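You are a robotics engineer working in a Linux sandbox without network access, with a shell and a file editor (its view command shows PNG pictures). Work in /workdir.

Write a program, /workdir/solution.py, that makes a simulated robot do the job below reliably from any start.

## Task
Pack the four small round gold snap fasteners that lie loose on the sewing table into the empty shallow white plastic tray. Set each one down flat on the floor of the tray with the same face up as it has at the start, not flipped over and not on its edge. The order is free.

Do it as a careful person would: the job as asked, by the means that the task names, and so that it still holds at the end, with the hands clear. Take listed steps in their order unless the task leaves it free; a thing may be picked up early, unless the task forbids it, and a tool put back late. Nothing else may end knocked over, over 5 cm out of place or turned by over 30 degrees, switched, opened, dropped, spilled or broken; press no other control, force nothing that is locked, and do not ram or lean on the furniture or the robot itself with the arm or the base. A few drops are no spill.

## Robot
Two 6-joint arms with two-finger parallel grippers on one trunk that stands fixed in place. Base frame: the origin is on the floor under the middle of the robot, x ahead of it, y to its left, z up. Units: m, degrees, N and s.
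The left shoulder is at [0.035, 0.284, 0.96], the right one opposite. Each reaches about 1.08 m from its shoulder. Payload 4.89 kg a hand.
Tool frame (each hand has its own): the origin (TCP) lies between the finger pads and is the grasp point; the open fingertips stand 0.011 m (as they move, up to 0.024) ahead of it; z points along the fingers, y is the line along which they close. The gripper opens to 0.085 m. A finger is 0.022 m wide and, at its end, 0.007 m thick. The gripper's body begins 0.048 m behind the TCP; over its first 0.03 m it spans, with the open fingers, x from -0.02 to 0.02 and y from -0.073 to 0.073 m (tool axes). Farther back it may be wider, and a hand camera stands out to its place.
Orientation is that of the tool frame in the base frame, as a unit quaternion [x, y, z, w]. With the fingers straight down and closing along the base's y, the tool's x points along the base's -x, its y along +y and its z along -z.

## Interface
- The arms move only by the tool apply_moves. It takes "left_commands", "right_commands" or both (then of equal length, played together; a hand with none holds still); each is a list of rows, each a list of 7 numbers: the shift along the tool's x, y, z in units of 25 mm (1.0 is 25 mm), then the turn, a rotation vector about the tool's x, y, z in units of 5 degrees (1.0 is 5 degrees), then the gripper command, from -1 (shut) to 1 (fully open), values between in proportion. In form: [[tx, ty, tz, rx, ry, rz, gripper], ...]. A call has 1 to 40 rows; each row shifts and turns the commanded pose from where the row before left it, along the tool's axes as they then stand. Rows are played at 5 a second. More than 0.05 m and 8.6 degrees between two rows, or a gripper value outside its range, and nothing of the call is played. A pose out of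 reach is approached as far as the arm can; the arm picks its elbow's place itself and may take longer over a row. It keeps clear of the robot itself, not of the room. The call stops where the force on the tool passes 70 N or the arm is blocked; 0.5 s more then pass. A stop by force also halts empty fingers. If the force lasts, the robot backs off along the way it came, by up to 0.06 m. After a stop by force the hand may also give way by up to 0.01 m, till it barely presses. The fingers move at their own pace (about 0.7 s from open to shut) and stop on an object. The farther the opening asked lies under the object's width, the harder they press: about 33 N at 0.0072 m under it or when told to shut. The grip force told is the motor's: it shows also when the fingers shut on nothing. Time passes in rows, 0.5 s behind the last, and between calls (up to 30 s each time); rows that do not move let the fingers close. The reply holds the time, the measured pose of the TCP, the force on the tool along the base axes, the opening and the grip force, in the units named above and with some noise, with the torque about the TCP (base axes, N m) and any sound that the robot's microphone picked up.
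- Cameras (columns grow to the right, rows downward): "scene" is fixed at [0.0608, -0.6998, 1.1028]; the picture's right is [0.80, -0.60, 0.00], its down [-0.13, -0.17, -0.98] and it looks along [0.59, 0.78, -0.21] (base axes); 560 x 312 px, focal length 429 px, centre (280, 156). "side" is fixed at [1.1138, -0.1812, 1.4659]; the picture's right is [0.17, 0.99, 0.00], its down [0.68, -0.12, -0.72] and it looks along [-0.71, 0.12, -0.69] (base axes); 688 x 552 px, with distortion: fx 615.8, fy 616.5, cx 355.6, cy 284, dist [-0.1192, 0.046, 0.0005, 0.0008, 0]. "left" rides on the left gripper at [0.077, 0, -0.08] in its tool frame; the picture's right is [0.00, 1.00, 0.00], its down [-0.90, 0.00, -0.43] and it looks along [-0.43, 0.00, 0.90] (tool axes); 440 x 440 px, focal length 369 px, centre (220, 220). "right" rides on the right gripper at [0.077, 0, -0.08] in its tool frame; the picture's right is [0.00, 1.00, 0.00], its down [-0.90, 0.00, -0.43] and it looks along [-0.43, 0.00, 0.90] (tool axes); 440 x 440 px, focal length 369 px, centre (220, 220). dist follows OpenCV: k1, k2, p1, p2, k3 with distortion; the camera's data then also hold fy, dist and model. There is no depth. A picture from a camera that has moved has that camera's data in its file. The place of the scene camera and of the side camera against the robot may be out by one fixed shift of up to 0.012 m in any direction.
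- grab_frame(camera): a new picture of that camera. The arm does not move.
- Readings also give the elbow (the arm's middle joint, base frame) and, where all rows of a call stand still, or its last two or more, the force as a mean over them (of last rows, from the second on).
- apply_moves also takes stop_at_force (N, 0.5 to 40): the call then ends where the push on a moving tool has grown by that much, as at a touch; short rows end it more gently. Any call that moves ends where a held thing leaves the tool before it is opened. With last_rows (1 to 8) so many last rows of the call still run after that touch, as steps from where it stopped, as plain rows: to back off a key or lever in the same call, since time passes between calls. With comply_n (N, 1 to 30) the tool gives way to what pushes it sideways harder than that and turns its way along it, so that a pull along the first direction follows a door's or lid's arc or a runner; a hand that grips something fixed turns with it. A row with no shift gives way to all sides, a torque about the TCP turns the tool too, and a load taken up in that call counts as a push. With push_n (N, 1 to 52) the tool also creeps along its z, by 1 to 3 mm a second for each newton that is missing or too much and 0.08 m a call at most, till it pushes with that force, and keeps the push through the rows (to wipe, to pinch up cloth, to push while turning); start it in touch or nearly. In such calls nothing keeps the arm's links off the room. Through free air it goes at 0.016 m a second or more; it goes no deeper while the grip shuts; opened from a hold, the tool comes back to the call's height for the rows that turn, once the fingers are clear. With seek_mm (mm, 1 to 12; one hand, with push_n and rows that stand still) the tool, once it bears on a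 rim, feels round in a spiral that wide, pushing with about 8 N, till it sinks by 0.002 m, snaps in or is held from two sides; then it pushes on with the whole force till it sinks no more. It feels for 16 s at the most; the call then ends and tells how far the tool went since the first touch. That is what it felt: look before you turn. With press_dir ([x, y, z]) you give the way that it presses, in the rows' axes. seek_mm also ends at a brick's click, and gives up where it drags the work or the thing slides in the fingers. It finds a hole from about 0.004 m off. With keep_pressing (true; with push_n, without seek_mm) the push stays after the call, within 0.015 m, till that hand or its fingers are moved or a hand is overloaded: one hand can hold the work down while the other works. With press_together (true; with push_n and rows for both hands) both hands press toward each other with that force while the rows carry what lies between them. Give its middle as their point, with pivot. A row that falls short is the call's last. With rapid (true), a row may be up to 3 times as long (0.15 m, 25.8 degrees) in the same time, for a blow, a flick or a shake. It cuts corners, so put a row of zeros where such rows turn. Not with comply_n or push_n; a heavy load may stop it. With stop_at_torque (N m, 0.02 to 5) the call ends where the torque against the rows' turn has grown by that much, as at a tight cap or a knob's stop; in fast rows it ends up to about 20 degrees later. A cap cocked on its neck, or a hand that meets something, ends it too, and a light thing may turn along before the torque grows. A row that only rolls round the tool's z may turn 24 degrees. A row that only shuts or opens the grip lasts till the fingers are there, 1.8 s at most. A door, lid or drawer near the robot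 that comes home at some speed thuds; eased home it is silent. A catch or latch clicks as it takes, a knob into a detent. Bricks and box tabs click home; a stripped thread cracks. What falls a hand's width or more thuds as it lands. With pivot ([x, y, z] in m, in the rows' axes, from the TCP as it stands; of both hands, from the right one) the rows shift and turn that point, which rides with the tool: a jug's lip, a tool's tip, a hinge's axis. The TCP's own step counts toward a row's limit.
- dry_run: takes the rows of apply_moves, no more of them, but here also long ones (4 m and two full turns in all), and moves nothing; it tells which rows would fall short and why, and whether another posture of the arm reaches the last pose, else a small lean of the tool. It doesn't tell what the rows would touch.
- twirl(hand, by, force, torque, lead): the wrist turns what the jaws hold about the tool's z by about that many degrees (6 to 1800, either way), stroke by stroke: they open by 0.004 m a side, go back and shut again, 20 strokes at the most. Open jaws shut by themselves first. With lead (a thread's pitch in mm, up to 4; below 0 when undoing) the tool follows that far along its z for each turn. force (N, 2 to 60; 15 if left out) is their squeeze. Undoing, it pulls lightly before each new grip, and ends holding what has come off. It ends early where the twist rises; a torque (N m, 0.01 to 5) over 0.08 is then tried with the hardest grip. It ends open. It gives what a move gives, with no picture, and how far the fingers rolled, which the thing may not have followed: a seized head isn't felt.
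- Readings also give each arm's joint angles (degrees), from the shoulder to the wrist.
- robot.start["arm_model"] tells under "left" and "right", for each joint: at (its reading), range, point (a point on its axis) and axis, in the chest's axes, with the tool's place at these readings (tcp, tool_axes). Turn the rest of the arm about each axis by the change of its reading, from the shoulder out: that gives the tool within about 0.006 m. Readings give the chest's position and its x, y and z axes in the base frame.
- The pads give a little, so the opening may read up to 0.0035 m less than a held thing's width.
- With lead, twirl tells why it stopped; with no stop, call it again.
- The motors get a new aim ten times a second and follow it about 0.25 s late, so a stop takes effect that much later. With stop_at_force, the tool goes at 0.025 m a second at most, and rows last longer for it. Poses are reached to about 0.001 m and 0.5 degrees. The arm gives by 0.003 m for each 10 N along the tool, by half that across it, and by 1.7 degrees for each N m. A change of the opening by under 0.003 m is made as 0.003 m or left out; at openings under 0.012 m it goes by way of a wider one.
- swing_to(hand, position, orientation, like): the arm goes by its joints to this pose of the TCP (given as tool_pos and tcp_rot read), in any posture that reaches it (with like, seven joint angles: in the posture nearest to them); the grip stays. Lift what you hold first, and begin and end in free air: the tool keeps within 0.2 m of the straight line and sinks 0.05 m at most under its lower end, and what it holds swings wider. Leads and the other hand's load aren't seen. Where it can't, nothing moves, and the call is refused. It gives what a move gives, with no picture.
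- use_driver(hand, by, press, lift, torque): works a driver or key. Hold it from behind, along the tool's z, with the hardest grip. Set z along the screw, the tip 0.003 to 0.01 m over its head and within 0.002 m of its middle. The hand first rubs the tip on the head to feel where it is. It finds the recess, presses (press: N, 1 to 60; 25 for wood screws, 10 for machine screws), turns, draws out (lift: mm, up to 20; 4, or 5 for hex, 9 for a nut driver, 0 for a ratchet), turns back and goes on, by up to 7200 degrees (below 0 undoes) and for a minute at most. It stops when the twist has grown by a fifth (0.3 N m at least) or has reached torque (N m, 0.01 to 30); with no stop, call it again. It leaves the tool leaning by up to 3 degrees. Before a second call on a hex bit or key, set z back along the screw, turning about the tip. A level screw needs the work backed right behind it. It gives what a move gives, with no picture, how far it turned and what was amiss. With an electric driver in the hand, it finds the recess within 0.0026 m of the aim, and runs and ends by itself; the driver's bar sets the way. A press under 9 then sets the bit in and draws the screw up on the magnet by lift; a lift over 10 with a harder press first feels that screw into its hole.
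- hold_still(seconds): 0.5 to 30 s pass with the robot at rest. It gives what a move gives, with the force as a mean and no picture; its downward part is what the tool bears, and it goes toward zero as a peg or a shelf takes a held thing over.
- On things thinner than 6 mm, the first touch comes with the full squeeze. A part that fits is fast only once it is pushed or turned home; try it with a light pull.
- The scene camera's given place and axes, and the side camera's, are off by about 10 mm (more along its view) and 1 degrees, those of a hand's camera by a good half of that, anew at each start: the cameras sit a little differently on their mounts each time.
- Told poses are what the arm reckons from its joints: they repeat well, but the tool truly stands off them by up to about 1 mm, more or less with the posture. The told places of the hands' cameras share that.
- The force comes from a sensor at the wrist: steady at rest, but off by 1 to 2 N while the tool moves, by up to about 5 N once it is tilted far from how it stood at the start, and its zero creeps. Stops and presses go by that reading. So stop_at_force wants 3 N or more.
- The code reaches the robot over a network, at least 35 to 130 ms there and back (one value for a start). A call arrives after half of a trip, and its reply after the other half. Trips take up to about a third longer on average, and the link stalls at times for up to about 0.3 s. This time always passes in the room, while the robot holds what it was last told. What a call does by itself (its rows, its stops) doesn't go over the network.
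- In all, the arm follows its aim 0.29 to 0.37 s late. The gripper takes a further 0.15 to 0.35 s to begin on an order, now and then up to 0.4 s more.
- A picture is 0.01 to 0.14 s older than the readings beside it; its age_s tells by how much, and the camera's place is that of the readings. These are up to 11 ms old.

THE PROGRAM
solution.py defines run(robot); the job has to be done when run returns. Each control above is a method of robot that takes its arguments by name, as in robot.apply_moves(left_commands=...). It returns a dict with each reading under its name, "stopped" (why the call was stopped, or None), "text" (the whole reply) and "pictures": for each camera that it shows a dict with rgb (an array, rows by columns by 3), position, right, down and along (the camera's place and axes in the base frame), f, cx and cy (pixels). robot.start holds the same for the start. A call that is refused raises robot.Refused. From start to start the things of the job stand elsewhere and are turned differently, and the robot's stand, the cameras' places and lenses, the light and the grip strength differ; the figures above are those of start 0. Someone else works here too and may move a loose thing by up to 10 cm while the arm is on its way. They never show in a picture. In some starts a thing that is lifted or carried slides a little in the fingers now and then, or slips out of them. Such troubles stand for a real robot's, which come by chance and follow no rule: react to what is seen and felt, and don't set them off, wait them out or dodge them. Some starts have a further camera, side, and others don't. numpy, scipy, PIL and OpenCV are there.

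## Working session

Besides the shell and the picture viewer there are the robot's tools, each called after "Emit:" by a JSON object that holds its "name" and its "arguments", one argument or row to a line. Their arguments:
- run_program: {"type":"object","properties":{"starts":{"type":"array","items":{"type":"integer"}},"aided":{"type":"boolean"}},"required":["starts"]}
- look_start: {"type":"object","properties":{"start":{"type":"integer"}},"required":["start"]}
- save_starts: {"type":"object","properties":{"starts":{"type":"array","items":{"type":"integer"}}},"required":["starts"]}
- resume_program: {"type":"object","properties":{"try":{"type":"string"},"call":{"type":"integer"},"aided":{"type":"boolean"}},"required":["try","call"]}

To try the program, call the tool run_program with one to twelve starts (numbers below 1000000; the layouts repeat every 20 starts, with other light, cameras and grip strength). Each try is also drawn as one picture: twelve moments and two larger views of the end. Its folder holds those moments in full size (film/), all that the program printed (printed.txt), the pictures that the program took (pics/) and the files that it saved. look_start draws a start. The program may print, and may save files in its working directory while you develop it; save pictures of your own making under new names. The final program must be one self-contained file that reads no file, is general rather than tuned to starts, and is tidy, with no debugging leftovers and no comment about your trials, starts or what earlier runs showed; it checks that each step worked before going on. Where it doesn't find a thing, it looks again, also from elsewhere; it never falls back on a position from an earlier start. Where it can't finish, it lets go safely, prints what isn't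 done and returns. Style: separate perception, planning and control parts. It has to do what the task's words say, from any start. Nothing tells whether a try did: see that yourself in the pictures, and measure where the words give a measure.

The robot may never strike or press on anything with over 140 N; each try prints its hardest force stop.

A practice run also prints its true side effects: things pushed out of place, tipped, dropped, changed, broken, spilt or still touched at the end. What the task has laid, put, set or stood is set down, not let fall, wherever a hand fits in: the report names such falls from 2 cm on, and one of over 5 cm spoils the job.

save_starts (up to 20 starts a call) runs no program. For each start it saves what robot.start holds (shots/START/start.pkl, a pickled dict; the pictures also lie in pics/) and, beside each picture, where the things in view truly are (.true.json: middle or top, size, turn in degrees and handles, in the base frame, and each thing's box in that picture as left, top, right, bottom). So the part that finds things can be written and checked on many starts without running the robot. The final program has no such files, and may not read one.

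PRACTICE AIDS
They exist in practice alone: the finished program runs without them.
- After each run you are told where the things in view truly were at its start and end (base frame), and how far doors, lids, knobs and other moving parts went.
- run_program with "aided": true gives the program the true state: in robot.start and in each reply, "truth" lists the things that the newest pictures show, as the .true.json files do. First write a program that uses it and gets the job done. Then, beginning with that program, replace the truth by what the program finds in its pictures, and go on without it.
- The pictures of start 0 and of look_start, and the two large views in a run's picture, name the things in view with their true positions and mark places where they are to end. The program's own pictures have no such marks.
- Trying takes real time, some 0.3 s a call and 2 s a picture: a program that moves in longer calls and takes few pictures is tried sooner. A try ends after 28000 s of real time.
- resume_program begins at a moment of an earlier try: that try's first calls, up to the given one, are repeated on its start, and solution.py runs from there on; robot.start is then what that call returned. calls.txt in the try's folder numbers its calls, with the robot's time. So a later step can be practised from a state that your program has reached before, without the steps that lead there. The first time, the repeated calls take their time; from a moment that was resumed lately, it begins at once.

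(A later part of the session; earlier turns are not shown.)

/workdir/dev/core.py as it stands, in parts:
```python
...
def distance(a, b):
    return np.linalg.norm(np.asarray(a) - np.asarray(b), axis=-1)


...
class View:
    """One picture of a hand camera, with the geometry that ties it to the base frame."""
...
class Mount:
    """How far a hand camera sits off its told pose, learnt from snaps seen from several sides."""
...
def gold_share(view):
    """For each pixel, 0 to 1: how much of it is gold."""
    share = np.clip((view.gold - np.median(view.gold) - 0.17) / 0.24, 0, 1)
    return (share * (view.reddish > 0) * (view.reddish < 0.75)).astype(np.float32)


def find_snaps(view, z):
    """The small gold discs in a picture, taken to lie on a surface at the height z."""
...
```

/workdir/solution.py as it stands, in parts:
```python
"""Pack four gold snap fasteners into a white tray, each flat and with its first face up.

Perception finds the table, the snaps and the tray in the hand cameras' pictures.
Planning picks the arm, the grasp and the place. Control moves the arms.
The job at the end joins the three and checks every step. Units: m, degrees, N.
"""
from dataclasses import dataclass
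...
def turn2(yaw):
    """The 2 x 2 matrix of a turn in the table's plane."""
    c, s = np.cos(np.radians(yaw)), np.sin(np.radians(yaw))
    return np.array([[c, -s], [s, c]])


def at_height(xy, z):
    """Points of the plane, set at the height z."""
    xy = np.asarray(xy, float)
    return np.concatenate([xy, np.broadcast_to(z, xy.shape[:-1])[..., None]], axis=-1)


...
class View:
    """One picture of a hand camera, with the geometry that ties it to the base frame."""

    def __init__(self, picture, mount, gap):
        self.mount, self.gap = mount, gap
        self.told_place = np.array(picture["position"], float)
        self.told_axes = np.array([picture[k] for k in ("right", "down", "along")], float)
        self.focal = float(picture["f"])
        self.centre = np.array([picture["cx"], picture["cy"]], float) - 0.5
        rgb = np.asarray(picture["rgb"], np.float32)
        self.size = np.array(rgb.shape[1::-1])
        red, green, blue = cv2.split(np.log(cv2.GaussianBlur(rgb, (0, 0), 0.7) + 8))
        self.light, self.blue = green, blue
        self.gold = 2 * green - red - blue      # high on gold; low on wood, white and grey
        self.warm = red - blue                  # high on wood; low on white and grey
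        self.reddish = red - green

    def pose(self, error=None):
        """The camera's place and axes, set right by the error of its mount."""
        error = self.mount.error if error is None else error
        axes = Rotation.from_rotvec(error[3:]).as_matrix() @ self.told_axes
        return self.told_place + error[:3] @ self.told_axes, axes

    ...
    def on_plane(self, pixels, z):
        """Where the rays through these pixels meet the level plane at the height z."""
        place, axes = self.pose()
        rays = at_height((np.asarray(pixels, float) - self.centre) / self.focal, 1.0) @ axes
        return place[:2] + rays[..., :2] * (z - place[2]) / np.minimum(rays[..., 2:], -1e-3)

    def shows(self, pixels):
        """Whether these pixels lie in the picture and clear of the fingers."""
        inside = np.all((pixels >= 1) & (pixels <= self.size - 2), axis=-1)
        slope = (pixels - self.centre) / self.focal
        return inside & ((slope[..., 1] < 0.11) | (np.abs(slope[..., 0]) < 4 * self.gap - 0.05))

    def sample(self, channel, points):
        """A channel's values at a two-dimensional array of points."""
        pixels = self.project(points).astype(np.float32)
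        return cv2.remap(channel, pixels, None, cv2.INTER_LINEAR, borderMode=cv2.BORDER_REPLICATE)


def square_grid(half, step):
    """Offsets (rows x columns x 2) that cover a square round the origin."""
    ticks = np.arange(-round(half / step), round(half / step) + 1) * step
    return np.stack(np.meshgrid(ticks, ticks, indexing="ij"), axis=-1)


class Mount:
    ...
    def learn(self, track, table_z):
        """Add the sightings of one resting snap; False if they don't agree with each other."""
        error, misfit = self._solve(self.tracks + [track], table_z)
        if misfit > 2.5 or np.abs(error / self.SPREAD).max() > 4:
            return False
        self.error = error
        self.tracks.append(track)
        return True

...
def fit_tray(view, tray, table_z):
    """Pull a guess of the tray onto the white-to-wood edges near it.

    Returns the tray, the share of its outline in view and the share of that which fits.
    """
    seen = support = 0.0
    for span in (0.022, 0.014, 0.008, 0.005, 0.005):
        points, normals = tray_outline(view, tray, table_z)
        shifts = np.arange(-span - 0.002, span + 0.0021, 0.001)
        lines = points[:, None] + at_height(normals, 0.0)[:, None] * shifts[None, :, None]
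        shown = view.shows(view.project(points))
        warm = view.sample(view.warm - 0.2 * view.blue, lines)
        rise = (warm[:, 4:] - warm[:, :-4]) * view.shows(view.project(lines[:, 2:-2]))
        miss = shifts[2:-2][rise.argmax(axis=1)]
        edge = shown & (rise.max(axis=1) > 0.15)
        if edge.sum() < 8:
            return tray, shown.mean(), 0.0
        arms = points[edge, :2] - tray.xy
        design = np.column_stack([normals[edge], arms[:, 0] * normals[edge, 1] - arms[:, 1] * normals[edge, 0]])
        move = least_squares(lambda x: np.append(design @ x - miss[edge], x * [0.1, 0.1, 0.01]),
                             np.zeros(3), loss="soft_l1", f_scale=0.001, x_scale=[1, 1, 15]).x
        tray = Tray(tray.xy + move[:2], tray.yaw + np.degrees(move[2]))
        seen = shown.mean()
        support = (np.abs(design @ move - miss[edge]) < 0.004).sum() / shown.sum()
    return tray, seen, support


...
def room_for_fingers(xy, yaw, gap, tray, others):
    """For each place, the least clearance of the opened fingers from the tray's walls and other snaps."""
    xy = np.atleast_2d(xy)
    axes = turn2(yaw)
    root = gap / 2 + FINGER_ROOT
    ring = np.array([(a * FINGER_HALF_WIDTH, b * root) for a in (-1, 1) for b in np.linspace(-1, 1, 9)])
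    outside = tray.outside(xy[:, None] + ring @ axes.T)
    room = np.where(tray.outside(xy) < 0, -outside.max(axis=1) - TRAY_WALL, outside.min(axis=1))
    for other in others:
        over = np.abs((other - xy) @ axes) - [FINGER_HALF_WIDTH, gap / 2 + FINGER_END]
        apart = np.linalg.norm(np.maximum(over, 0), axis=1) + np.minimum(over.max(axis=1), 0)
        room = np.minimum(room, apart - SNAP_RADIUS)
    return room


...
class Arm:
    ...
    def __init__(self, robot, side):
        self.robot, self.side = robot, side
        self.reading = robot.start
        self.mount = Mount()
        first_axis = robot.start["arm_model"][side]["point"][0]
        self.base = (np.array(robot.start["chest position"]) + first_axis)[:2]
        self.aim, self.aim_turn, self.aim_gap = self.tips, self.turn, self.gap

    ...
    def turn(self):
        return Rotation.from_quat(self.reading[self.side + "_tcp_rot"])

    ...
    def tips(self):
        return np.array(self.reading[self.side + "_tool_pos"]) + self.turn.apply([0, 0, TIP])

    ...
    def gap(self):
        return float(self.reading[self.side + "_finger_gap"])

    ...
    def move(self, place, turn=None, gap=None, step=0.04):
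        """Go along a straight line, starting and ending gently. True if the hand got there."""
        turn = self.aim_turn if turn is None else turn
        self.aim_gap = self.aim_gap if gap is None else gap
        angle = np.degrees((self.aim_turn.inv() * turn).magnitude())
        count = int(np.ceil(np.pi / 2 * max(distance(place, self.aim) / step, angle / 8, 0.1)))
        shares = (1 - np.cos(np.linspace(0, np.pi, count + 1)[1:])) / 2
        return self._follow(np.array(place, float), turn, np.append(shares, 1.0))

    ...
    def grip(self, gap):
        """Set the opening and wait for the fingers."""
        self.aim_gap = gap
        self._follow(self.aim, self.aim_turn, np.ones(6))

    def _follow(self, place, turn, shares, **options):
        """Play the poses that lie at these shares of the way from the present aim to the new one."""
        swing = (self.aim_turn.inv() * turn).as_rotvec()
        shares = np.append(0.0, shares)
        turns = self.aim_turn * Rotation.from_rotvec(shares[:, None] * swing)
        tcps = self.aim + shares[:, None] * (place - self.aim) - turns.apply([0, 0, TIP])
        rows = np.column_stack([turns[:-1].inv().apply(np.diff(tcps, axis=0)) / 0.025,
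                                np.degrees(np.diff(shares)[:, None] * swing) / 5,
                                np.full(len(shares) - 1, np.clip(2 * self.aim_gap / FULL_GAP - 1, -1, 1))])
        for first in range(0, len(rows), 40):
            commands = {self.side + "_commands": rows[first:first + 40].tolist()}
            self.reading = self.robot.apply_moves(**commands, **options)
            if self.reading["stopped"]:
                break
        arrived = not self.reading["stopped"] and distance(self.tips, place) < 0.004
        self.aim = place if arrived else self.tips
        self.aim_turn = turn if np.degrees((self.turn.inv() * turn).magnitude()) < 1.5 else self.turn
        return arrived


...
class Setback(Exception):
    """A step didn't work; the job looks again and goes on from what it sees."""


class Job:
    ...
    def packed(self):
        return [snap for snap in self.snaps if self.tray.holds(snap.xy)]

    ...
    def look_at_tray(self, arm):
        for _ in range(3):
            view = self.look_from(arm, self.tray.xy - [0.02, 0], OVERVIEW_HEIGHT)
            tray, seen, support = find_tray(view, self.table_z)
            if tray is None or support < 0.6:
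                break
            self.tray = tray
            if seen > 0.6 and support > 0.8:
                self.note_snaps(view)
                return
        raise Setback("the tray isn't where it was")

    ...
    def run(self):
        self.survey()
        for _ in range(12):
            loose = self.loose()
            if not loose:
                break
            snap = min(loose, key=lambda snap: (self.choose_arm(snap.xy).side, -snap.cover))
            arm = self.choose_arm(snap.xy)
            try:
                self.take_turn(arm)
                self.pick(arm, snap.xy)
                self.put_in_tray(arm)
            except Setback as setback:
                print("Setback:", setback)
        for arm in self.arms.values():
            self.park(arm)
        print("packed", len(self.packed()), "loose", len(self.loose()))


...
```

View /workdir/pics/a.png

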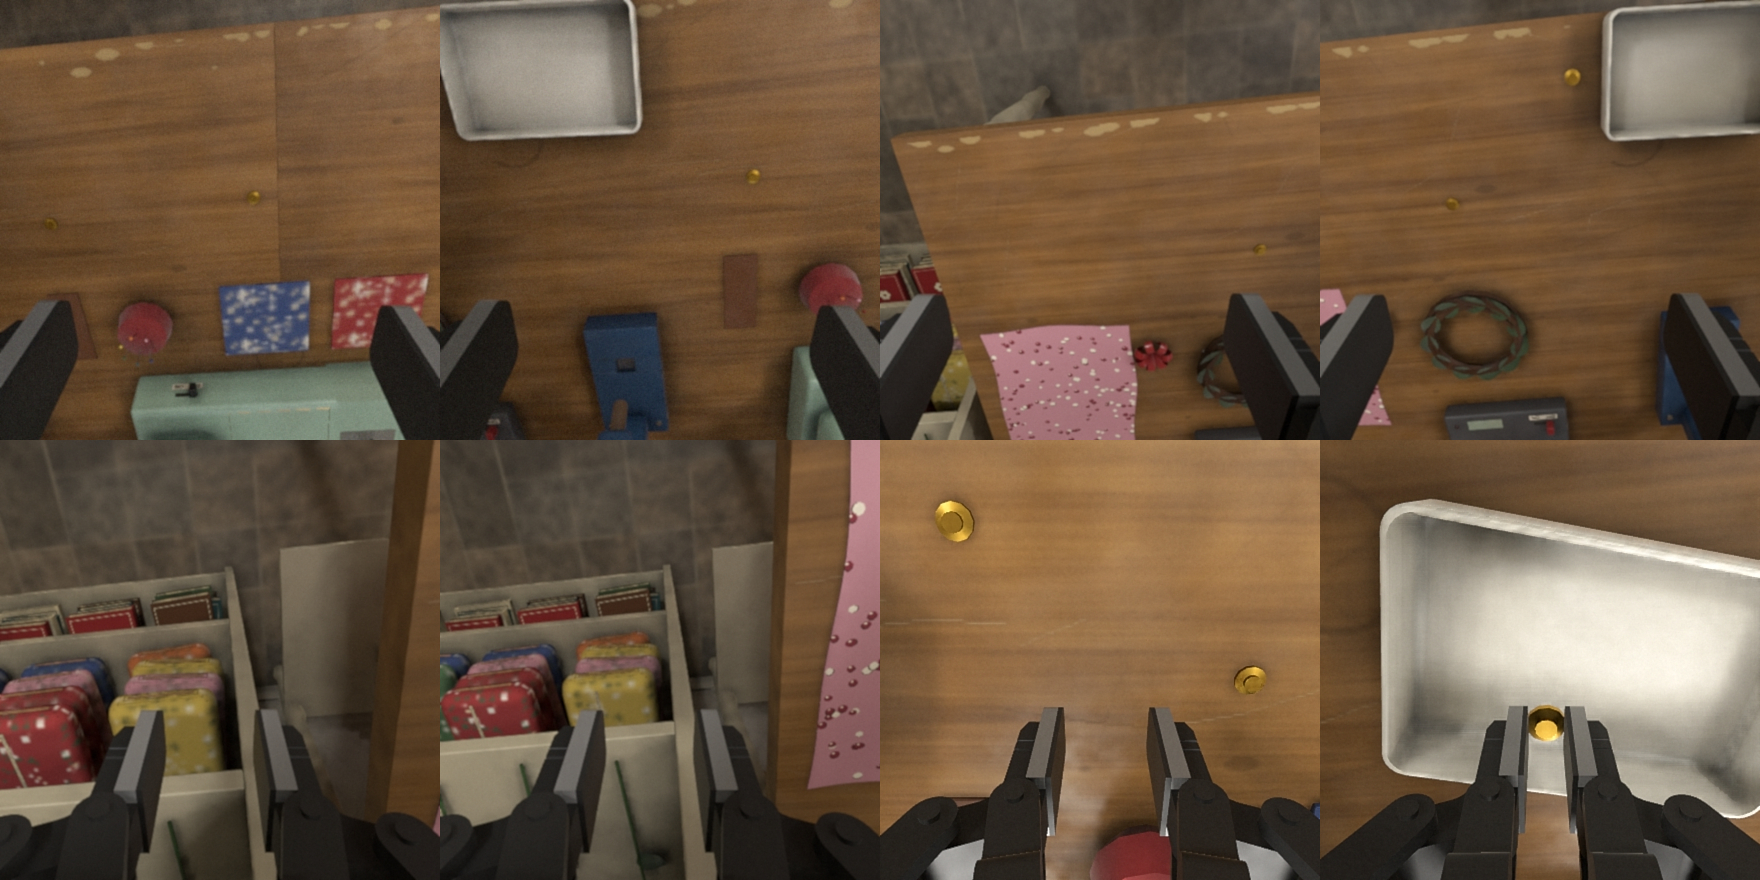

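```bash
cd /workdir; cat > dev/t2.py <<'E'
import pickle,sys
sys.path.insert(0,'dev')
from core import *
tiles=[]
for run,ns in (('003_start1',(124,126,130,141,33,35,39)),('003_start2',range(12,48)),('003_start3',range(12,20))):
  for l in pickle.load(open(f'runs/{run}/looks.pkl','rb')):
    if l['n'] in ns:
        m=Mount(); m.error=l['err']; v=View(l['pic'],m,l['gap'])
        f=find_snaps(v,0.8)
        if not f: continue
        s=min(f,key=lambda s:distance(s.xy,l['tips'][:2]))
        u=s.pixel
        p=cv2.getRectSubPix(l['pic']['rgb'][...,::-1].copy(),(56,56),tuple(map(float,u)))
        g=cv2.getRectSubPix(gold_share(v),(56,56),tuple(map(float,u)))
        t=np.vstack([p,np.dstack([(g*255).astype(np.uint8)]*3)])
        tiles.append(cv2.resize(t,None,fx=4,fy=4,interpolation=cv2.INTER_CUBIC))
while len(tiles)%8: tiles.append(tiles[0]*0)
cv2.imwrite('pics/a.png',np.vstack([np.hstack(tiles[k:k+8]) for k in range(0,len(tiles),8)]))
E
python3 dev/t2.py
```

```text
(no output)
```

View /workdir/pics/a.png

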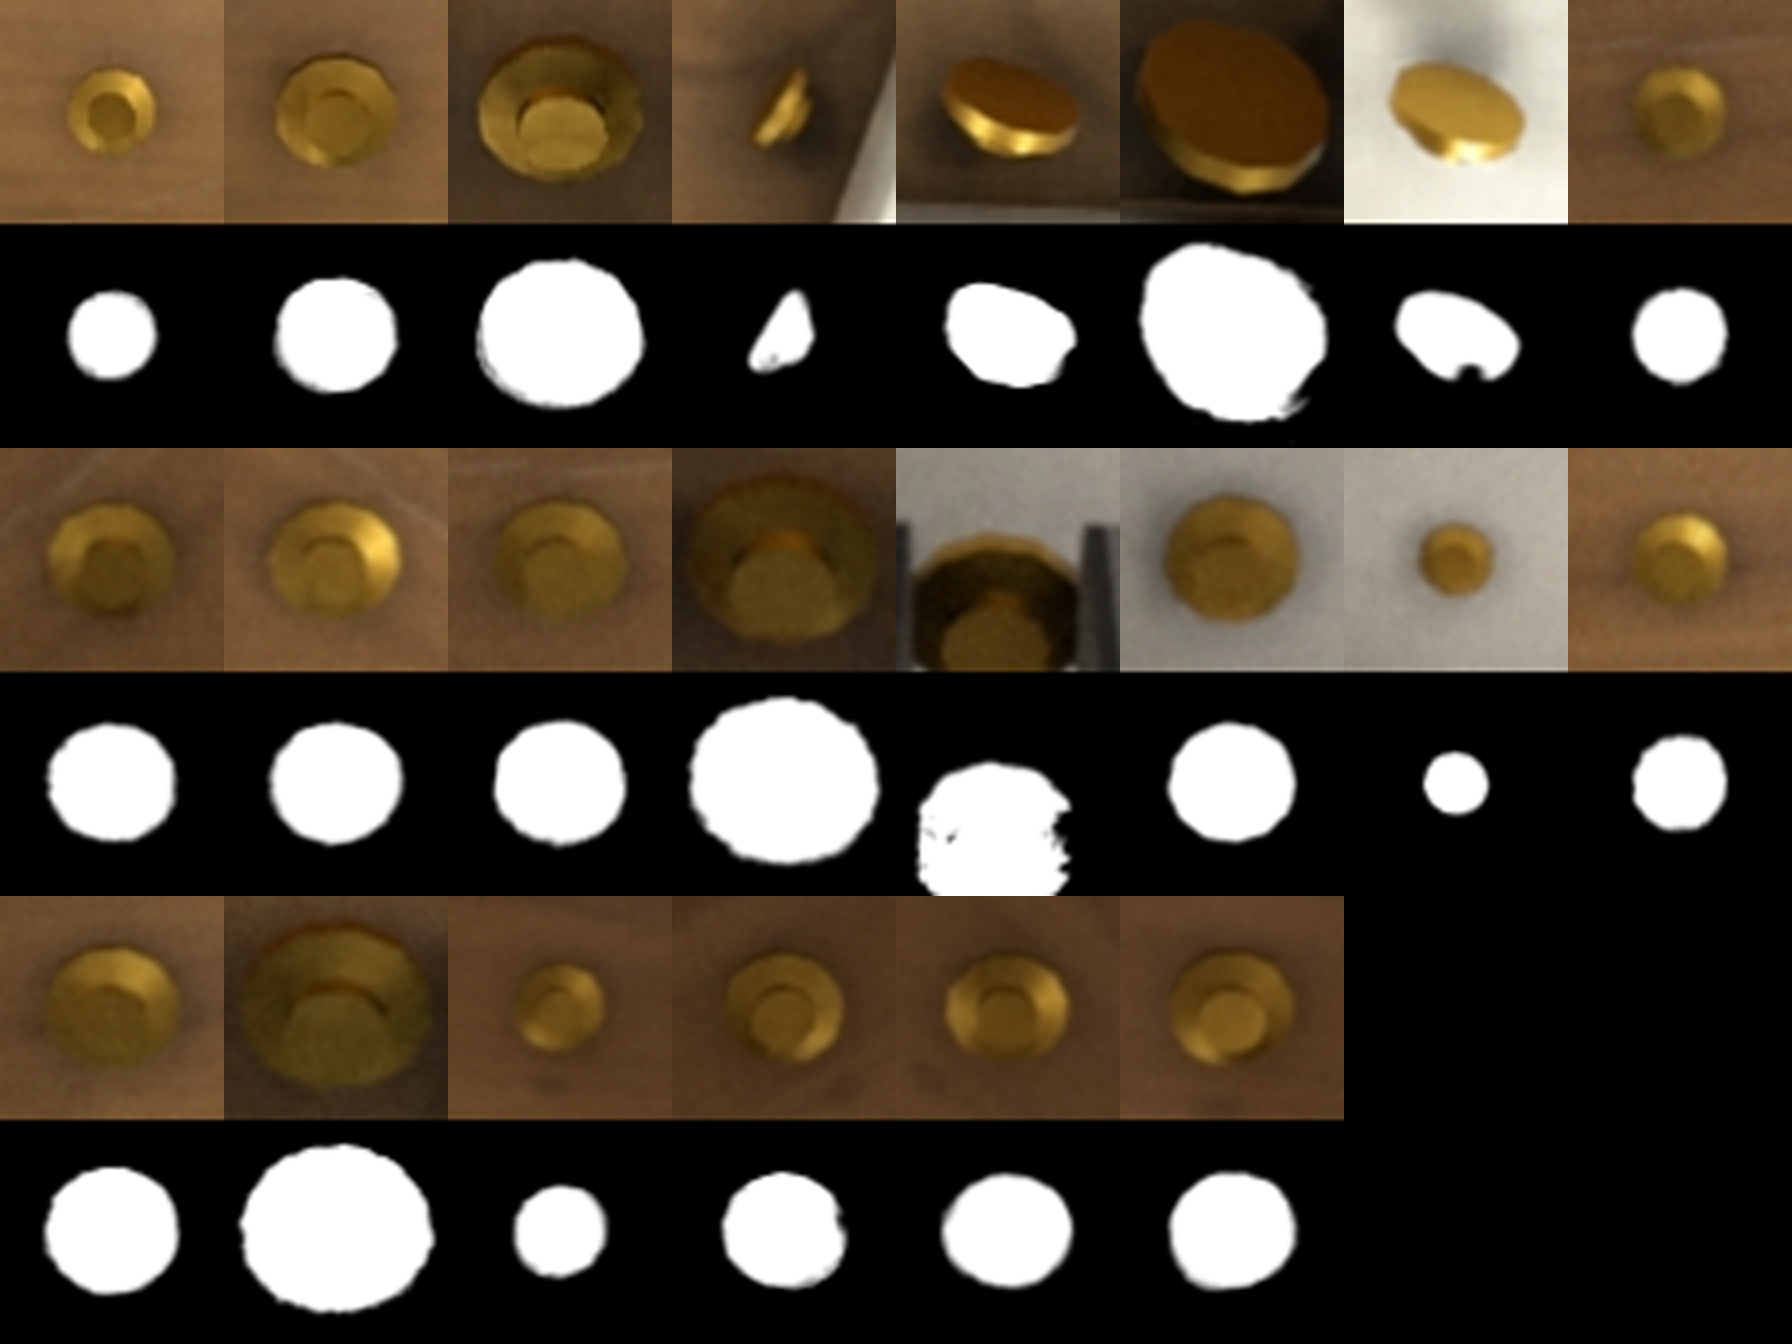

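```bash
cd /workdir; cp dev/core.py dev/core_v1.py; cat > dev/core.py <<'E'
"""Pack four gold snap fasteners into a white tray, each flat and with its first face up.

Perception finds the table, the tray and the snaps in the hand cameras' pictures.
Planning picks the arm, the grasp and the place. Control moves the arms.
The job at the end joins the three and checks every step. Units: m, degrees, N.
"""
from dataclasses import dataclass
from itertools import combinations
from typing import Optional

import cv2
import numpy as np
from scipy.optimize import least_squares
from scipy.spatial.transform import Rotation

# The things of the job.
SNAP_COUNT = 4
SNAP_RADIUS = 0.0075
SNAP_HEIGHT = 0.005
SNAP_PROFILE = ((0.0075, 0.0), (0.0075, 0.0012), (0.004, 0.0033), (0.004, 0.005))  # radius, height
RIM_HEIGHT = 0.001                       # height of a lying snap's outline
STUD_UP, STUD_DOWN, ON_EDGE = "stud up", "stud down", "on its edge"
TRAY_HALF = np.array([0.085, 0.055])     # half length and half width at the rim
TRAY_HEIGHT = 0.035
TRAY_FLOOR = 0.004
TRAY_WALL = 0.006                        # the wall with its slope, seen from above
SAFE_DEPTH = 0.275                       # farther from the table's front edge stand tall machines

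# The robot.
SIDES = {"left": 1.0, "right": -1.0}
FULL_GAP = 0.085
TIP = 0.024                              # nearly shut fingertips stand this far ahead of the TCP
FINGER_HALF_WIDTH = 0.011
FINGER_END = 0.008                       # a finger's thickness at its end ...
FINGER_ROOT = 0.022                      # ... and as far up as the tray is high
REACH = 0.875                            # from the arm's first axis, fingers pointing down
SURVEY_PLACES = np.array([[0.50, 0.08, 1.10], [0.47, 0.30, 1.10], [0.50, 0.52, 1.10]])  # left hand
PARK_PLACE = SURVEY_PLACES[-1]

# Openings, and heights of the fingertips over the table.
PICK_GAP = 0.030
RELEASE_GAP = 0.024
CARRY_HEIGHT = TRAY_HEIGHT + 0.011
CLOSE_HEIGHT = 0.048
TRAVEL_HEIGHT = 0.13
OVERVIEW_HEIGHT = 0.17
TOUCH_FORCE = 4.0

# How far the hand may lean at the table with its camera rising, and with its camera sinking.
LEAN_UP, LEAN_DOWN = 58.0, -36.0


def turn2(yaw):
    """The 2 x 2 matrix of a turn in the table's plane."""
    c, s = np.cos(np.radians(yaw)), np.sin(np.radians(yaw))
    return np.array([[c, -s], [s, c]])


def heading(yaw):
    """The unit vector of the table's plane at this angle."""
    return turn2(yaw)[:, 0]


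def at_height(xy, z):
    """Points of the plane, set at the height z."""
    xy = np.asarray(xy, float)
    return np.concatenate([xy, np.broadcast_to(z, xy.shape[:-1])[..., None]], axis=-1)


def distance(a, b):
    return np.linalg.norm(np.asarray(a) - np.asarray(b), axis=-1)


def box_distance(local, half):
    """How far points lie outside a centred rectangle (below zero: inside)."""
    over = np.abs(local) - half
    return np.linalg.norm(np.maximum(over, 0), axis=-1) + np.minimum(over.max(axis=-1), 0)


def square_grid(half, step):
    """Offsets (rows x columns x 2) that cover a square round the origin."""
    ticks = np.arange(-round(half / step), round(half / step) + 1) * step
    return np.stack(np.meshgrid(ticks, ticks, indexing="ij"), axis=-1)


def circle(count):
    angles = np.linspace(0, 2 * np.pi, count, endpoint=False)
    return np.column_stack([np.cos(angles), np.sin(angles)])


# ======================================================================================
# Perception: cameras
# ======================================================================================

class View:
    """One picture of a hand camera, with the geometry that ties it to the base frame."""

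    def __init__(self, picture, mount, tips, turn, gap):
        self.mount = mount
        self.told_place = np.array(picture["position"], float)
        self.told_axes = np.array([picture[key] for key in ("right", "down", "along")], float)
        self.focal = float(picture["f"])
        self.centre = np.array([picture["cx"], picture["cy"]], float) - 0.5
        self.finger_corners = tips + turn.apply([[FINGER_HALF_WIDTH, 0, 0],
                                                 [-FINGER_HALF_WIDTH, -gap / 2, 0],
                                                 [-FINGER_HALF_WIDTH, gap / 2, 0]])
        rgb = np.asarray(picture["rgb"], np.float32)
        self.size = np.array(rgb.shape[1::-1])
        red, self.green, self.blue = cv2.split(np.log(cv2.GaussianBlur(rgb, (0, 0), 0.7) + 8))
        yellow = 2 * self.green - red - self.blue
        self.yellow = yellow - np.median(yellow)    # high on gold; near zero on wood, white and grey
        self.warm = red - self.blue                 # high on wood; low on white and grey
        hue_fits = (red > self.green) & (red < self.green + 0.9)
        self.gold = (np.clip((self.yellow - 0.17) / 0.24, 0, 1) * hue_fits).astype(np.float32)
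        self.wood_warm = np.percentile(self.warm, 80)
        self.wood = ((self.warm > self.wood_warm - 0.28) & (np.abs(self.yellow) < 0.17)).astype(np.float32)

    def pose(self, error=None):
        """The camera's place and axes, set right by the error of its mount."""
        error = self.mount.error if error is None else error
        axes = Rotation.from_rotvec(error[3:]).as_matrix() @ self.told_axes
        return self.told_place + error[:3] @ self.told_axes, axes

    def project(self, points, error=None):
        place, axes = self.pose(error)
        local = (points - place) @ axes.T
        return self.centre + self.focal * local[..., :2] / np.maximum(local[..., 2:], 1e-3)

    def on_plane(self, pixels, z):
        """Where the rays through these pixels meet the level plane at the height z."""
        place, axes = self.pose()
        rays = at_height((np.asarray(pixels, float) - self.centre) / self.focal, 1.0) @ axes
        return place[:2] + rays[..., :2] * (z - place[2]) / np.minimum(rays[..., 2:], -1e-3)

    def frames(self, pixels):
        return np.all((pixels >= 0) & (pixels <= self.size - 1), axis=-1)

    def shows(self, pixels):
        """Whether these pixels lie in the picture and clear of the fingers."""
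        margin = 6 if self.mount.known else 22
        top, left, right = self.project(self.finger_corners)
        between = (pixels[..., 0] > left[0] + margin) & (pixels[..., 0] < right[0] - margin)
        return self.frames(pixels) & ((pixels[..., 1] < top[1] - margin) | between)

    def sample(self, channel, points):
        """A channel's values at a two-dimensional array of points."""
        pixels = self.project(points).astype(np.float32)
        return cv2.remap(channel, pixels, None, cv2.INTER_LINEAR, borderMode=cv2.BORDER_REPLICATE)


class Mount:
    """How far a hand camera sits off its told pose, learnt from a snap seen from several sides."""

    SPREAD = np.array([0.009] * 3 + [np.radians(0.5)] * 3)
    PIXEL_NOISE = 0.6

    def __init__(self):
        self.error = np.zeros(6)
        self.tracks = []

    @property
    def known(self):
        return bool(self.tracks)

    def learn(self, track):
        """Add the sightings of one resting snap; False if they don't agree with each other."""
        error, misfit = self._solve(self.tracks + [track])
        if misfit > 2.5 or np.abs(error / self.SPREAD).max() > 4:
            return False
        self.error = error
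        self.tracks.append(track)
        return True

    def refit(self):
        if self.known:
            self.error, _ = self._solve(self.tracks)

    def _solve(self, tracks):
        def residuals(x):
            misses = [(seen.view.project(at_height(xy, seen.z), x[:6]) - seen.pixel) / self.PIXEL_NOISE
                      for xy, track in zip(x[6:].reshape(-1, 2), tracks) for seen in track]
            return np.concatenate([x[:6] / self.SPREAD] + misses)

        fit = least_squares(residuals, np.concatenate([self.error] + [t[-1].xy for t in tracks]), x_scale=0.005)
        return fit.x[:6], np.abs(fit.fun[6:]).max() * self.PIXEL_NOISE


# ======================================================================================
# Perception: the table
# ======================================================================================

class Table:
    """The table top: its height, its front edge and where it is bare."""

    STEP = 0.004
    GRID = square_grid(0.72, STEP)[105:255] + [0.64, 0.0]

    def __init__(self, views):
        top = min(view.told_place[2] for view in views) - 0.15
        rough = max(np.arange(top - 0.35, top, 0.005), key=lambda z: self._agreement(views, z))
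        self.z = float(max(rough + np.linspace(-0.004, 0.004, 5), key=lambda z: self._agreement(views, z)))
        self.felt = False
        bare = np.any([self._wood(view, self.z) for view in views], axis=0).astype(np.uint8)
        bare = cv2.morphologyEx(bare, cv2.MORPH_CLOSE, np.ones((3, 3)))
        bare = cv2.morphologyEx(bare, cv2.MORPH_OPEN, np.ones((7, 7)))
        self.edge = self._front_edge(bare)
        bare = cv2.morphologyEx(bare, cv2.MORPH_CLOSE, np.ones((7, 7)))
        self.room = cv2.distanceTransform(np.pad(bare, 1), cv2.DIST_L2, 5)[1:-1, 1:-1] * self.STEP

    def depth(self, xy):
        """How far points lie behind the front edge."""
        return xy[..., 0] - np.polyval(self.edge, xy[..., 1])

    def _wood(self, view, z):
        points = at_height(self.GRID, z)
        return (view.sample(view.wood, points) > 0.5) & view.shows(view.project(points))

    def _agreement(self, views, z):
        """How well each camera's pictures of the wood grain cover each other at this level."""
        maps = []
        for view in views:
            light = view.sample(view.green, at_height(self.GRID, z))
            grain = np.clip(light - cv2.GaussianBlur(light, (0, 0), 3), -0.06, 0.06)
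            maps.append((view.mount, grain, self._wood(view, z)))
        return sum(np.corrcoef(a[ok_a & ok_b], b[ok_a & ok_b])[0, 1]
                   for (mount_a, a, ok_a), (mount_b, b, ok_b) in combinations(maps, 2)
                   if mount_a is mount_b and (ok_a & ok_b).sum() > 400)

    def _front_edge(self, bare):
        columns = np.flatnonzero(bare.sum(axis=0) > 25)
        x, y = self.GRID[bare[:, columns].argmax(axis=0), columns].T
        return least_squares(lambda line: np.polyval(line, y) - x, [0.0, np.median(x)],
                             loss="cauchy", f_scale=0.01).x


# ======================================================================================
# Perception: the tray
# ======================================================================================

@dataclass
class Tray:
    xy: np.ndarray
    yaw: float
    seen: float = 0.0           # share of its outline that was in view
    support: float = 0.0        # share of that which lay on an edge
    weakest: float = 0.0        # the same for the side that fitted worst

    def local(self, xy):
        return (np.asarray(xy) - self.xy) @ turn2(self.yaw)

    def world(self, local):
        return self.xy + np.asarray(local) @ turn2(self.yaw).T

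    def outside(self, xy):
        return box_distance(self.local(xy), TRAY_HALF)

    def holds(self, xy):
        return bool(self.outside(xy) < 0)

    @property
    def merit(self):
        return self.seen * self.support ** 2


def tray_outline(view, tray, table_z):
    """Points on the tray's outline as this camera sees it, their outward directions and sides.

    On a side whose outer wall faces the camera the outline is the wall's foot, else its rim.
    """
    camera = tray.local(view.pose()[0][:2])
    points, normals, sides = [], [], []
    for side, (axis, sign) in enumerate(((0, -1), (0, 1), (1, -1), (1, 1))):
        along = np.arange(0.013 - TRAY_HALF[1 - axis], TRAY_HALF[1 - axis] - 0.012, 0.004)
        foot = sign * camera[axis] > TRAY_HALF[axis] + 0.02
        local = np.zeros((len(along), 2))
        local[:, 1 - axis] = along
        local[:, axis] = sign * (TRAY_HALF[axis] - 0.003 * foot)
        points.append(at_height(tray.world(local), table_z + (0.002 if foot else TRAY_HEIGHT - 0.001)))
        normals.append(np.tile(sign * turn2(tray.yaw)[:, axis], (len(along), 1)))
        sides.append(np.full(len(along), side))
    return np.concatenate(points), np.concatenate(normals), np.concatenate(sides)


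def fit_tray(view, tray, table_z):
    """Pull a guess of the tray onto the white-to-wood edges near it."""
    not_white = view.warm - 0.2 * view.blue
    tolerance = 0.004 if view.mount.known else 0.007
    for span in (0.022, 0.014, 0.009, 0.008, 0.008):
        points, normals, sides = tray_outline(view, tray, table_z)
        shifts = np.arange(-span - 0.002, span + 0.0021, 0.001)
        lines = points[:, None] + at_height(normals, 0.0)[:, None] * shifts[None, :, None]
        profile, free = view.sample(not_white, lines), view.shows(view.project(lines))
        rise = (profile[:, 4:] - profile[:, :-4]) * free[:, 4:] * free[:, :-4]
        shown = free[:, len(shifts) // 2 - 4] & free[:, len(shifts) // 2 + 4]
        edge = shown & (rise.max(axis=1) > 0.15)
        if edge.sum() < 8:
            return Tray(tray.xy, tray.yaw)
        miss = shifts[2:-2][rise.argmax(axis=1)]
        arms = points[:, :2] - tray.xy
        design = np.column_stack([normals, arms[:, 0] * normals[:, 1] - arms[:, 1] * normals[:, 0]])
        move = least_squares(lambda x: np.append((design @ x - miss)[edge], x * [0.1, 0.1, 0.01]),
                             np.zeros(3), loss="soft_l1", f_scale=0.001, x_scale=[1, 1, 15]).x
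        fits = edge & (np.abs(design @ move - miss) < tolerance)
        by_side = [fits[shown & (sides == side)].mean() for side in range(4) if shown[sides == side].sum() > 6]
        tray = Tray(tray.xy + move[:2], tray.yaw + np.degrees(move[2]),
                    shown.mean(), fits.sum() / shown.sum(), min(by_side, default=0.0))
    return tray


def find_tray(view, table_z):
    """The best fit of the tray to a large white patch of the picture, or None."""
    rows, columns = np.indices(view.warm.shape)
    white = (view.shows(np.stack([columns, rows], axis=-1))
             & (view.warm < view.wood_warm - 0.33) & (view.warm > -0.2) & (np.abs(view.yellow + 0.05) < 0.22)
             & (view.blue > np.median(view.blue[view.warm >= view.wood_warm]) + 0.4))
    white = cv2.morphologyEx(white.astype(np.uint8), cv2.MORPH_OPEN, np.ones((5, 5)))
    fits = []
    for outline in cv2.findContours(white, cv2.RETR_EXTERNAL, cv2.CHAIN_APPROX_SIMPLE)[0]:
        plan = view.on_plane(outline[:, 0], table_z + 0.7 * TRAY_HEIGHT).astype(np.float32)
        if len(plan) < 4 or not 0.2 < cv2.contourArea(plan) / (4 * TRAY_HALF.prod()) < 1.8:
            continue
        middle, size, angle = cv2.minAreaRect(plan * 1000)
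        for yaw, extent in ((angle, size), (angle + 90, size[::-1])):
            slack = TRAY_HALF - np.array(extent) / 2000
            for shift in {tuple(slack * (slack > 0.008) * (a, b)) for a in (-1, 1) for b in (-1, 1)}:
                fits.append(fit_tray(view, Tray(np.array(middle) / 1000 + turn2(yaw) @ shift, yaw), table_z))
    return max((fit for fit in fits if fit.support > 0.55), key=lambda fit: fit.merit, default=None)


# ======================================================================================
# Perception: the snaps
# ======================================================================================

@dataclass(eq=False)
class Sighting:
    """A snap in one picture."""
    view: View
    pixel: np.ndarray
    table: Table
    height: float       # of its outline over the table
    cover: float        # its gold area, as a share of a lying snap's

    @property
    def z(self):
        return self.table.z + self.height

    @property
    def xy(self):
        return self.view.on_plane(self.pixel, self.z)

    @property
    def whole(self):
        return self.cover > 0.7


def filled_gold(view):
    """The picture's gold with the glints in it filled up, and the outline of each patch."""
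    gold = view.gold.copy()
    outlines = cv2.findContours((gold > 0.5).astype(np.uint8), cv2.RETR_EXTERNAL, cv2.CHAIN_APPROX_SIMPLE)[0]
    outlines = [cv2.convexHull(outline) for outline in outlines if cv2.contourArea(outline) >= 8]
    inner = np.zeros_like(gold)
    for outline in outlines:
        cv2.fillConvexPoly(inner, outline, 1.0)
    return np.maximum(gold, cv2.erode(inner, np.ones((3, 3)))), outlines


def find_snaps(view, table, tray):
    """The small gold patches of a picture that lie on the wood or in the tray."""
    step = 0.0005
    disc = (np.linalg.norm(square_grid(SNAP_RADIUS, step), axis=-1) <= SNAP_RADIUS).astype(np.float32)
    gold, outlines = filled_gold(view)
    found = []
    for outline in outlines:
        middle = view.on_plane(outline[:, 0].mean(axis=0), table.z)
        in_tray = tray is not None and tray.holds(middle)
        height = RIM_HEIGHT + TRAY_FLOOR * in_tray
        around = at_height(middle + 0.016 * circle(24), table.z)[None]
        on_wood = view.sample(view.warm, around)[view.shows(view.project(around))] > view.wood_warm - 0.45
        by_tray = tray is not None and tray.outside(middle) < 0.04
        if table.depth(middle) < -0.02 or distance(middle, view.told_place[:2]) > 0.55:
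            continue
        if not by_tray and on_wood.sum() < max(4, 0.5 * on_wood.size):
            continue
        own = cv2.dilate(cv2.fillConvexPoly(np.zeros_like(gold), outline, 1.0), np.ones((3, 3)))
        points = at_height(middle + square_grid(0.03, step), table.z + height)
        patch = view.sample(gold * own, points) * view.frames(view.project(points))
        count = max(1, round(patch.sum() / disc.sum() - 0.15))
        for _ in range(count if count <= 2 else 0):
            best = np.unravel_index(cv2.filter2D(patch, -1, disc).argmax(), patch.shape)
            near = distance(points, points[best]) < SNAP_RADIUS * (1.6 if count == 1 else 1.1)
            cover = patch[near].sum() / disc.sum()
            if cover > 0.2:
                pixel = view.project(np.average(points[near], axis=0, weights=patch[near]))
                found.append(Sighting(view, pixel, table, height, float(cover)))
            patch[near] = 0
    return found


@dataclass
class Attitude:
    """How a snap lies."""
    face: str
    xy: np.ndarray
    stud_yaw: float     # for a snap on its edge: the way its stud points
    misfit: float       # share of its outline that this doesn't explain
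    relief: float


def snap_silhouette(view, middle, axis, corner, size):
    """The share of each pixel of a square window that a snap in this pose covers."""
    zoom = 4
    across = np.linalg.svd(axis[None])[2][1:]
    rings = [view.project(middle + (height - SNAP_HEIGHT / 2) * axis + radius * circle(20) @ across)
             for radius, height in SNAP_PROFILE]
    image = np.zeros((size * zoom, size * zoom), np.float32)
    for part in (rings[:3], rings[2:]):
        points = np.round(((np.concatenate(part) - corner + 0.5) * zoom - 0.5) * 16).astype(np.int32)
        cv2.fillConvexPoly(image, cv2.convexHull(points), 1.0, shift=4)
    return cv2.GaussianBlur(cv2.resize(image, (size, size), interpolation=cv2.INTER_AREA), (0, 0), 0.8)


def centroid(image):
    moments = cv2.moments(image)
    return np.array([moments["m10"], moments["m01"]]) / max(moments["m00"], 1e-9)


def match_outline(seen, gold, axis, lift):
    """Lay a snap with this axis, its middle lift over the surface, on a sighting: its place and the misfit."""
    view, size = seen.view, 56
    z = seen.z - RIM_HEIGHT + lift
    corner = seen.pixel - (size - 1) / 2
    actual = cv2.getRectSubPix(gold, (size, size), tuple(map(float, seen.pixel)))
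    pixel = seen.pixel
    model = snap_silhouette(view, at_height(view.on_plane(pixel, z), z), axis, corner, size)
    pixel = pixel + (size - 1) / 2 - centroid(model)
    model = snap_silhouette(view, at_height(view.on_plane(pixel, z), z), axis, corner, size)
    return view.on_plane(pixel, z), np.abs(model - actual).sum() / actual.sum()


def face_relief(seen):
    """How uneven the shading of a lying snap is: the stud's side shows steps, the back is plain."""
    offsets = square_grid(0.0055, 0.0004)
    inside = np.linalg.norm(offsets, axis=-1) <= 0.0055
    light = seen.view.sample(seen.view.green, at_height(seen.xy + offsets, seen.z))[inside]
    u, v = offsets[inside].T / 0.0055
    smooth = np.column_stack([np.ones_like(u), u, v, u * u, u * v, v * v])
    return float(np.std(light - smooth @ np.linalg.lstsq(smooth, light, rcond=None)[0]))


def find_attitude(sightings):
    """The attitude that explains close sightings of one snap best."""
    golds = [filled_gold(seen.view)[0] for seen in sightings]
    relief = float(np.mean([face_relief(seen) for seen in sightings]))

    def trial(face, axis, lift, stud_yaw=0.0):
        places, misfits = zip(*(match_outline(seen, gold, np.array(axis, float), lift)
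                                for seen, gold in zip(sightings, golds)))
        return Attitude(face, np.mean(places, axis=0), stud_yaw, float(np.mean(misfits)), relief)

    if relief > 0.025:
        lying = trial(STUD_UP, [0, 0, 1], SNAP_HEIGHT / 2)
    else:
        lying = trial(STUD_DOWN, [0, 0, -1], SNAP_HEIGHT / 2)
    standing = [trial(ON_EDGE, [*heading(yaw), 0], SNAP_RADIUS, yaw) for yaw in np.arange(-180, 180, 6.0)]
    return min([lying] + standing, key=lambda attitude: attitude.misfit)


# ======================================================================================
# Perception: what is known of the scene
# ======================================================================================

@dataclass(eq=False)
class Snap:
    """One of the snaps, followed from picture to picture."""
    seen: Sighting
    located: bool = True            # False while it is held or missing
    first_face: Optional[str] = None
    fallen: bool = False            # slipped out since it was last set down
    packed: bool = False            # seen from close by to lie right in the tray
    setbacks: int = 0

    @property
    def xy(self):
        return self.seen.xy


class Scene:
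    def __init__(self, views):
        self.table = Table(views)
        self.tray = None
        self.snaps = []
        self.note_survey(views)

    @property
    def located(self):
        return [snap for snap in self.snaps if snap.located]

    def others(self, snap):
        return [other.xy for other in self.located if other is not snap]

    def surface(self, xy):
        return self.table.z + TRAY_FLOOR * self.tray.holds(xy)

    def note_survey(self, views):
        trays = [tray for tray in (find_tray(view, self.table.z) for view in views) if tray]
        self.tray = max(trays, key=lambda tray: tray.merit, default=self.tray)
        for view in views:
            self.note(view)

    def note(self, view, held=None):
        """Update the snaps from a picture: those seen again, those gone and those new."""
        found = find_snaps(view, self.table, self.tray)
        if held:
            found = [seen for seen in found if view.shows(seen.pixel - [0, -25])]
        unseen = self.located
        for gap, snap, seen in sorted(((distance(snap.xy, seen.xy), snap, seen)
                                       for snap in unseen for seen in found), key=lambda pair: pair[0]):
            exact = view.mount.known and snap.seen.view.mount.known and self.table.felt
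            if snap in unseen and seen in found and gap < (0.014 if exact else 0.03):
                unseen.remove(snap)
                found.remove(seen)
                if seen.whole or not snap.seen.whole or self.in_plain_view(view, seen.xy):
                    snap.packed &= bool(gap < 0.006 or not exact) and seen.whole
                    snap.seen = seen
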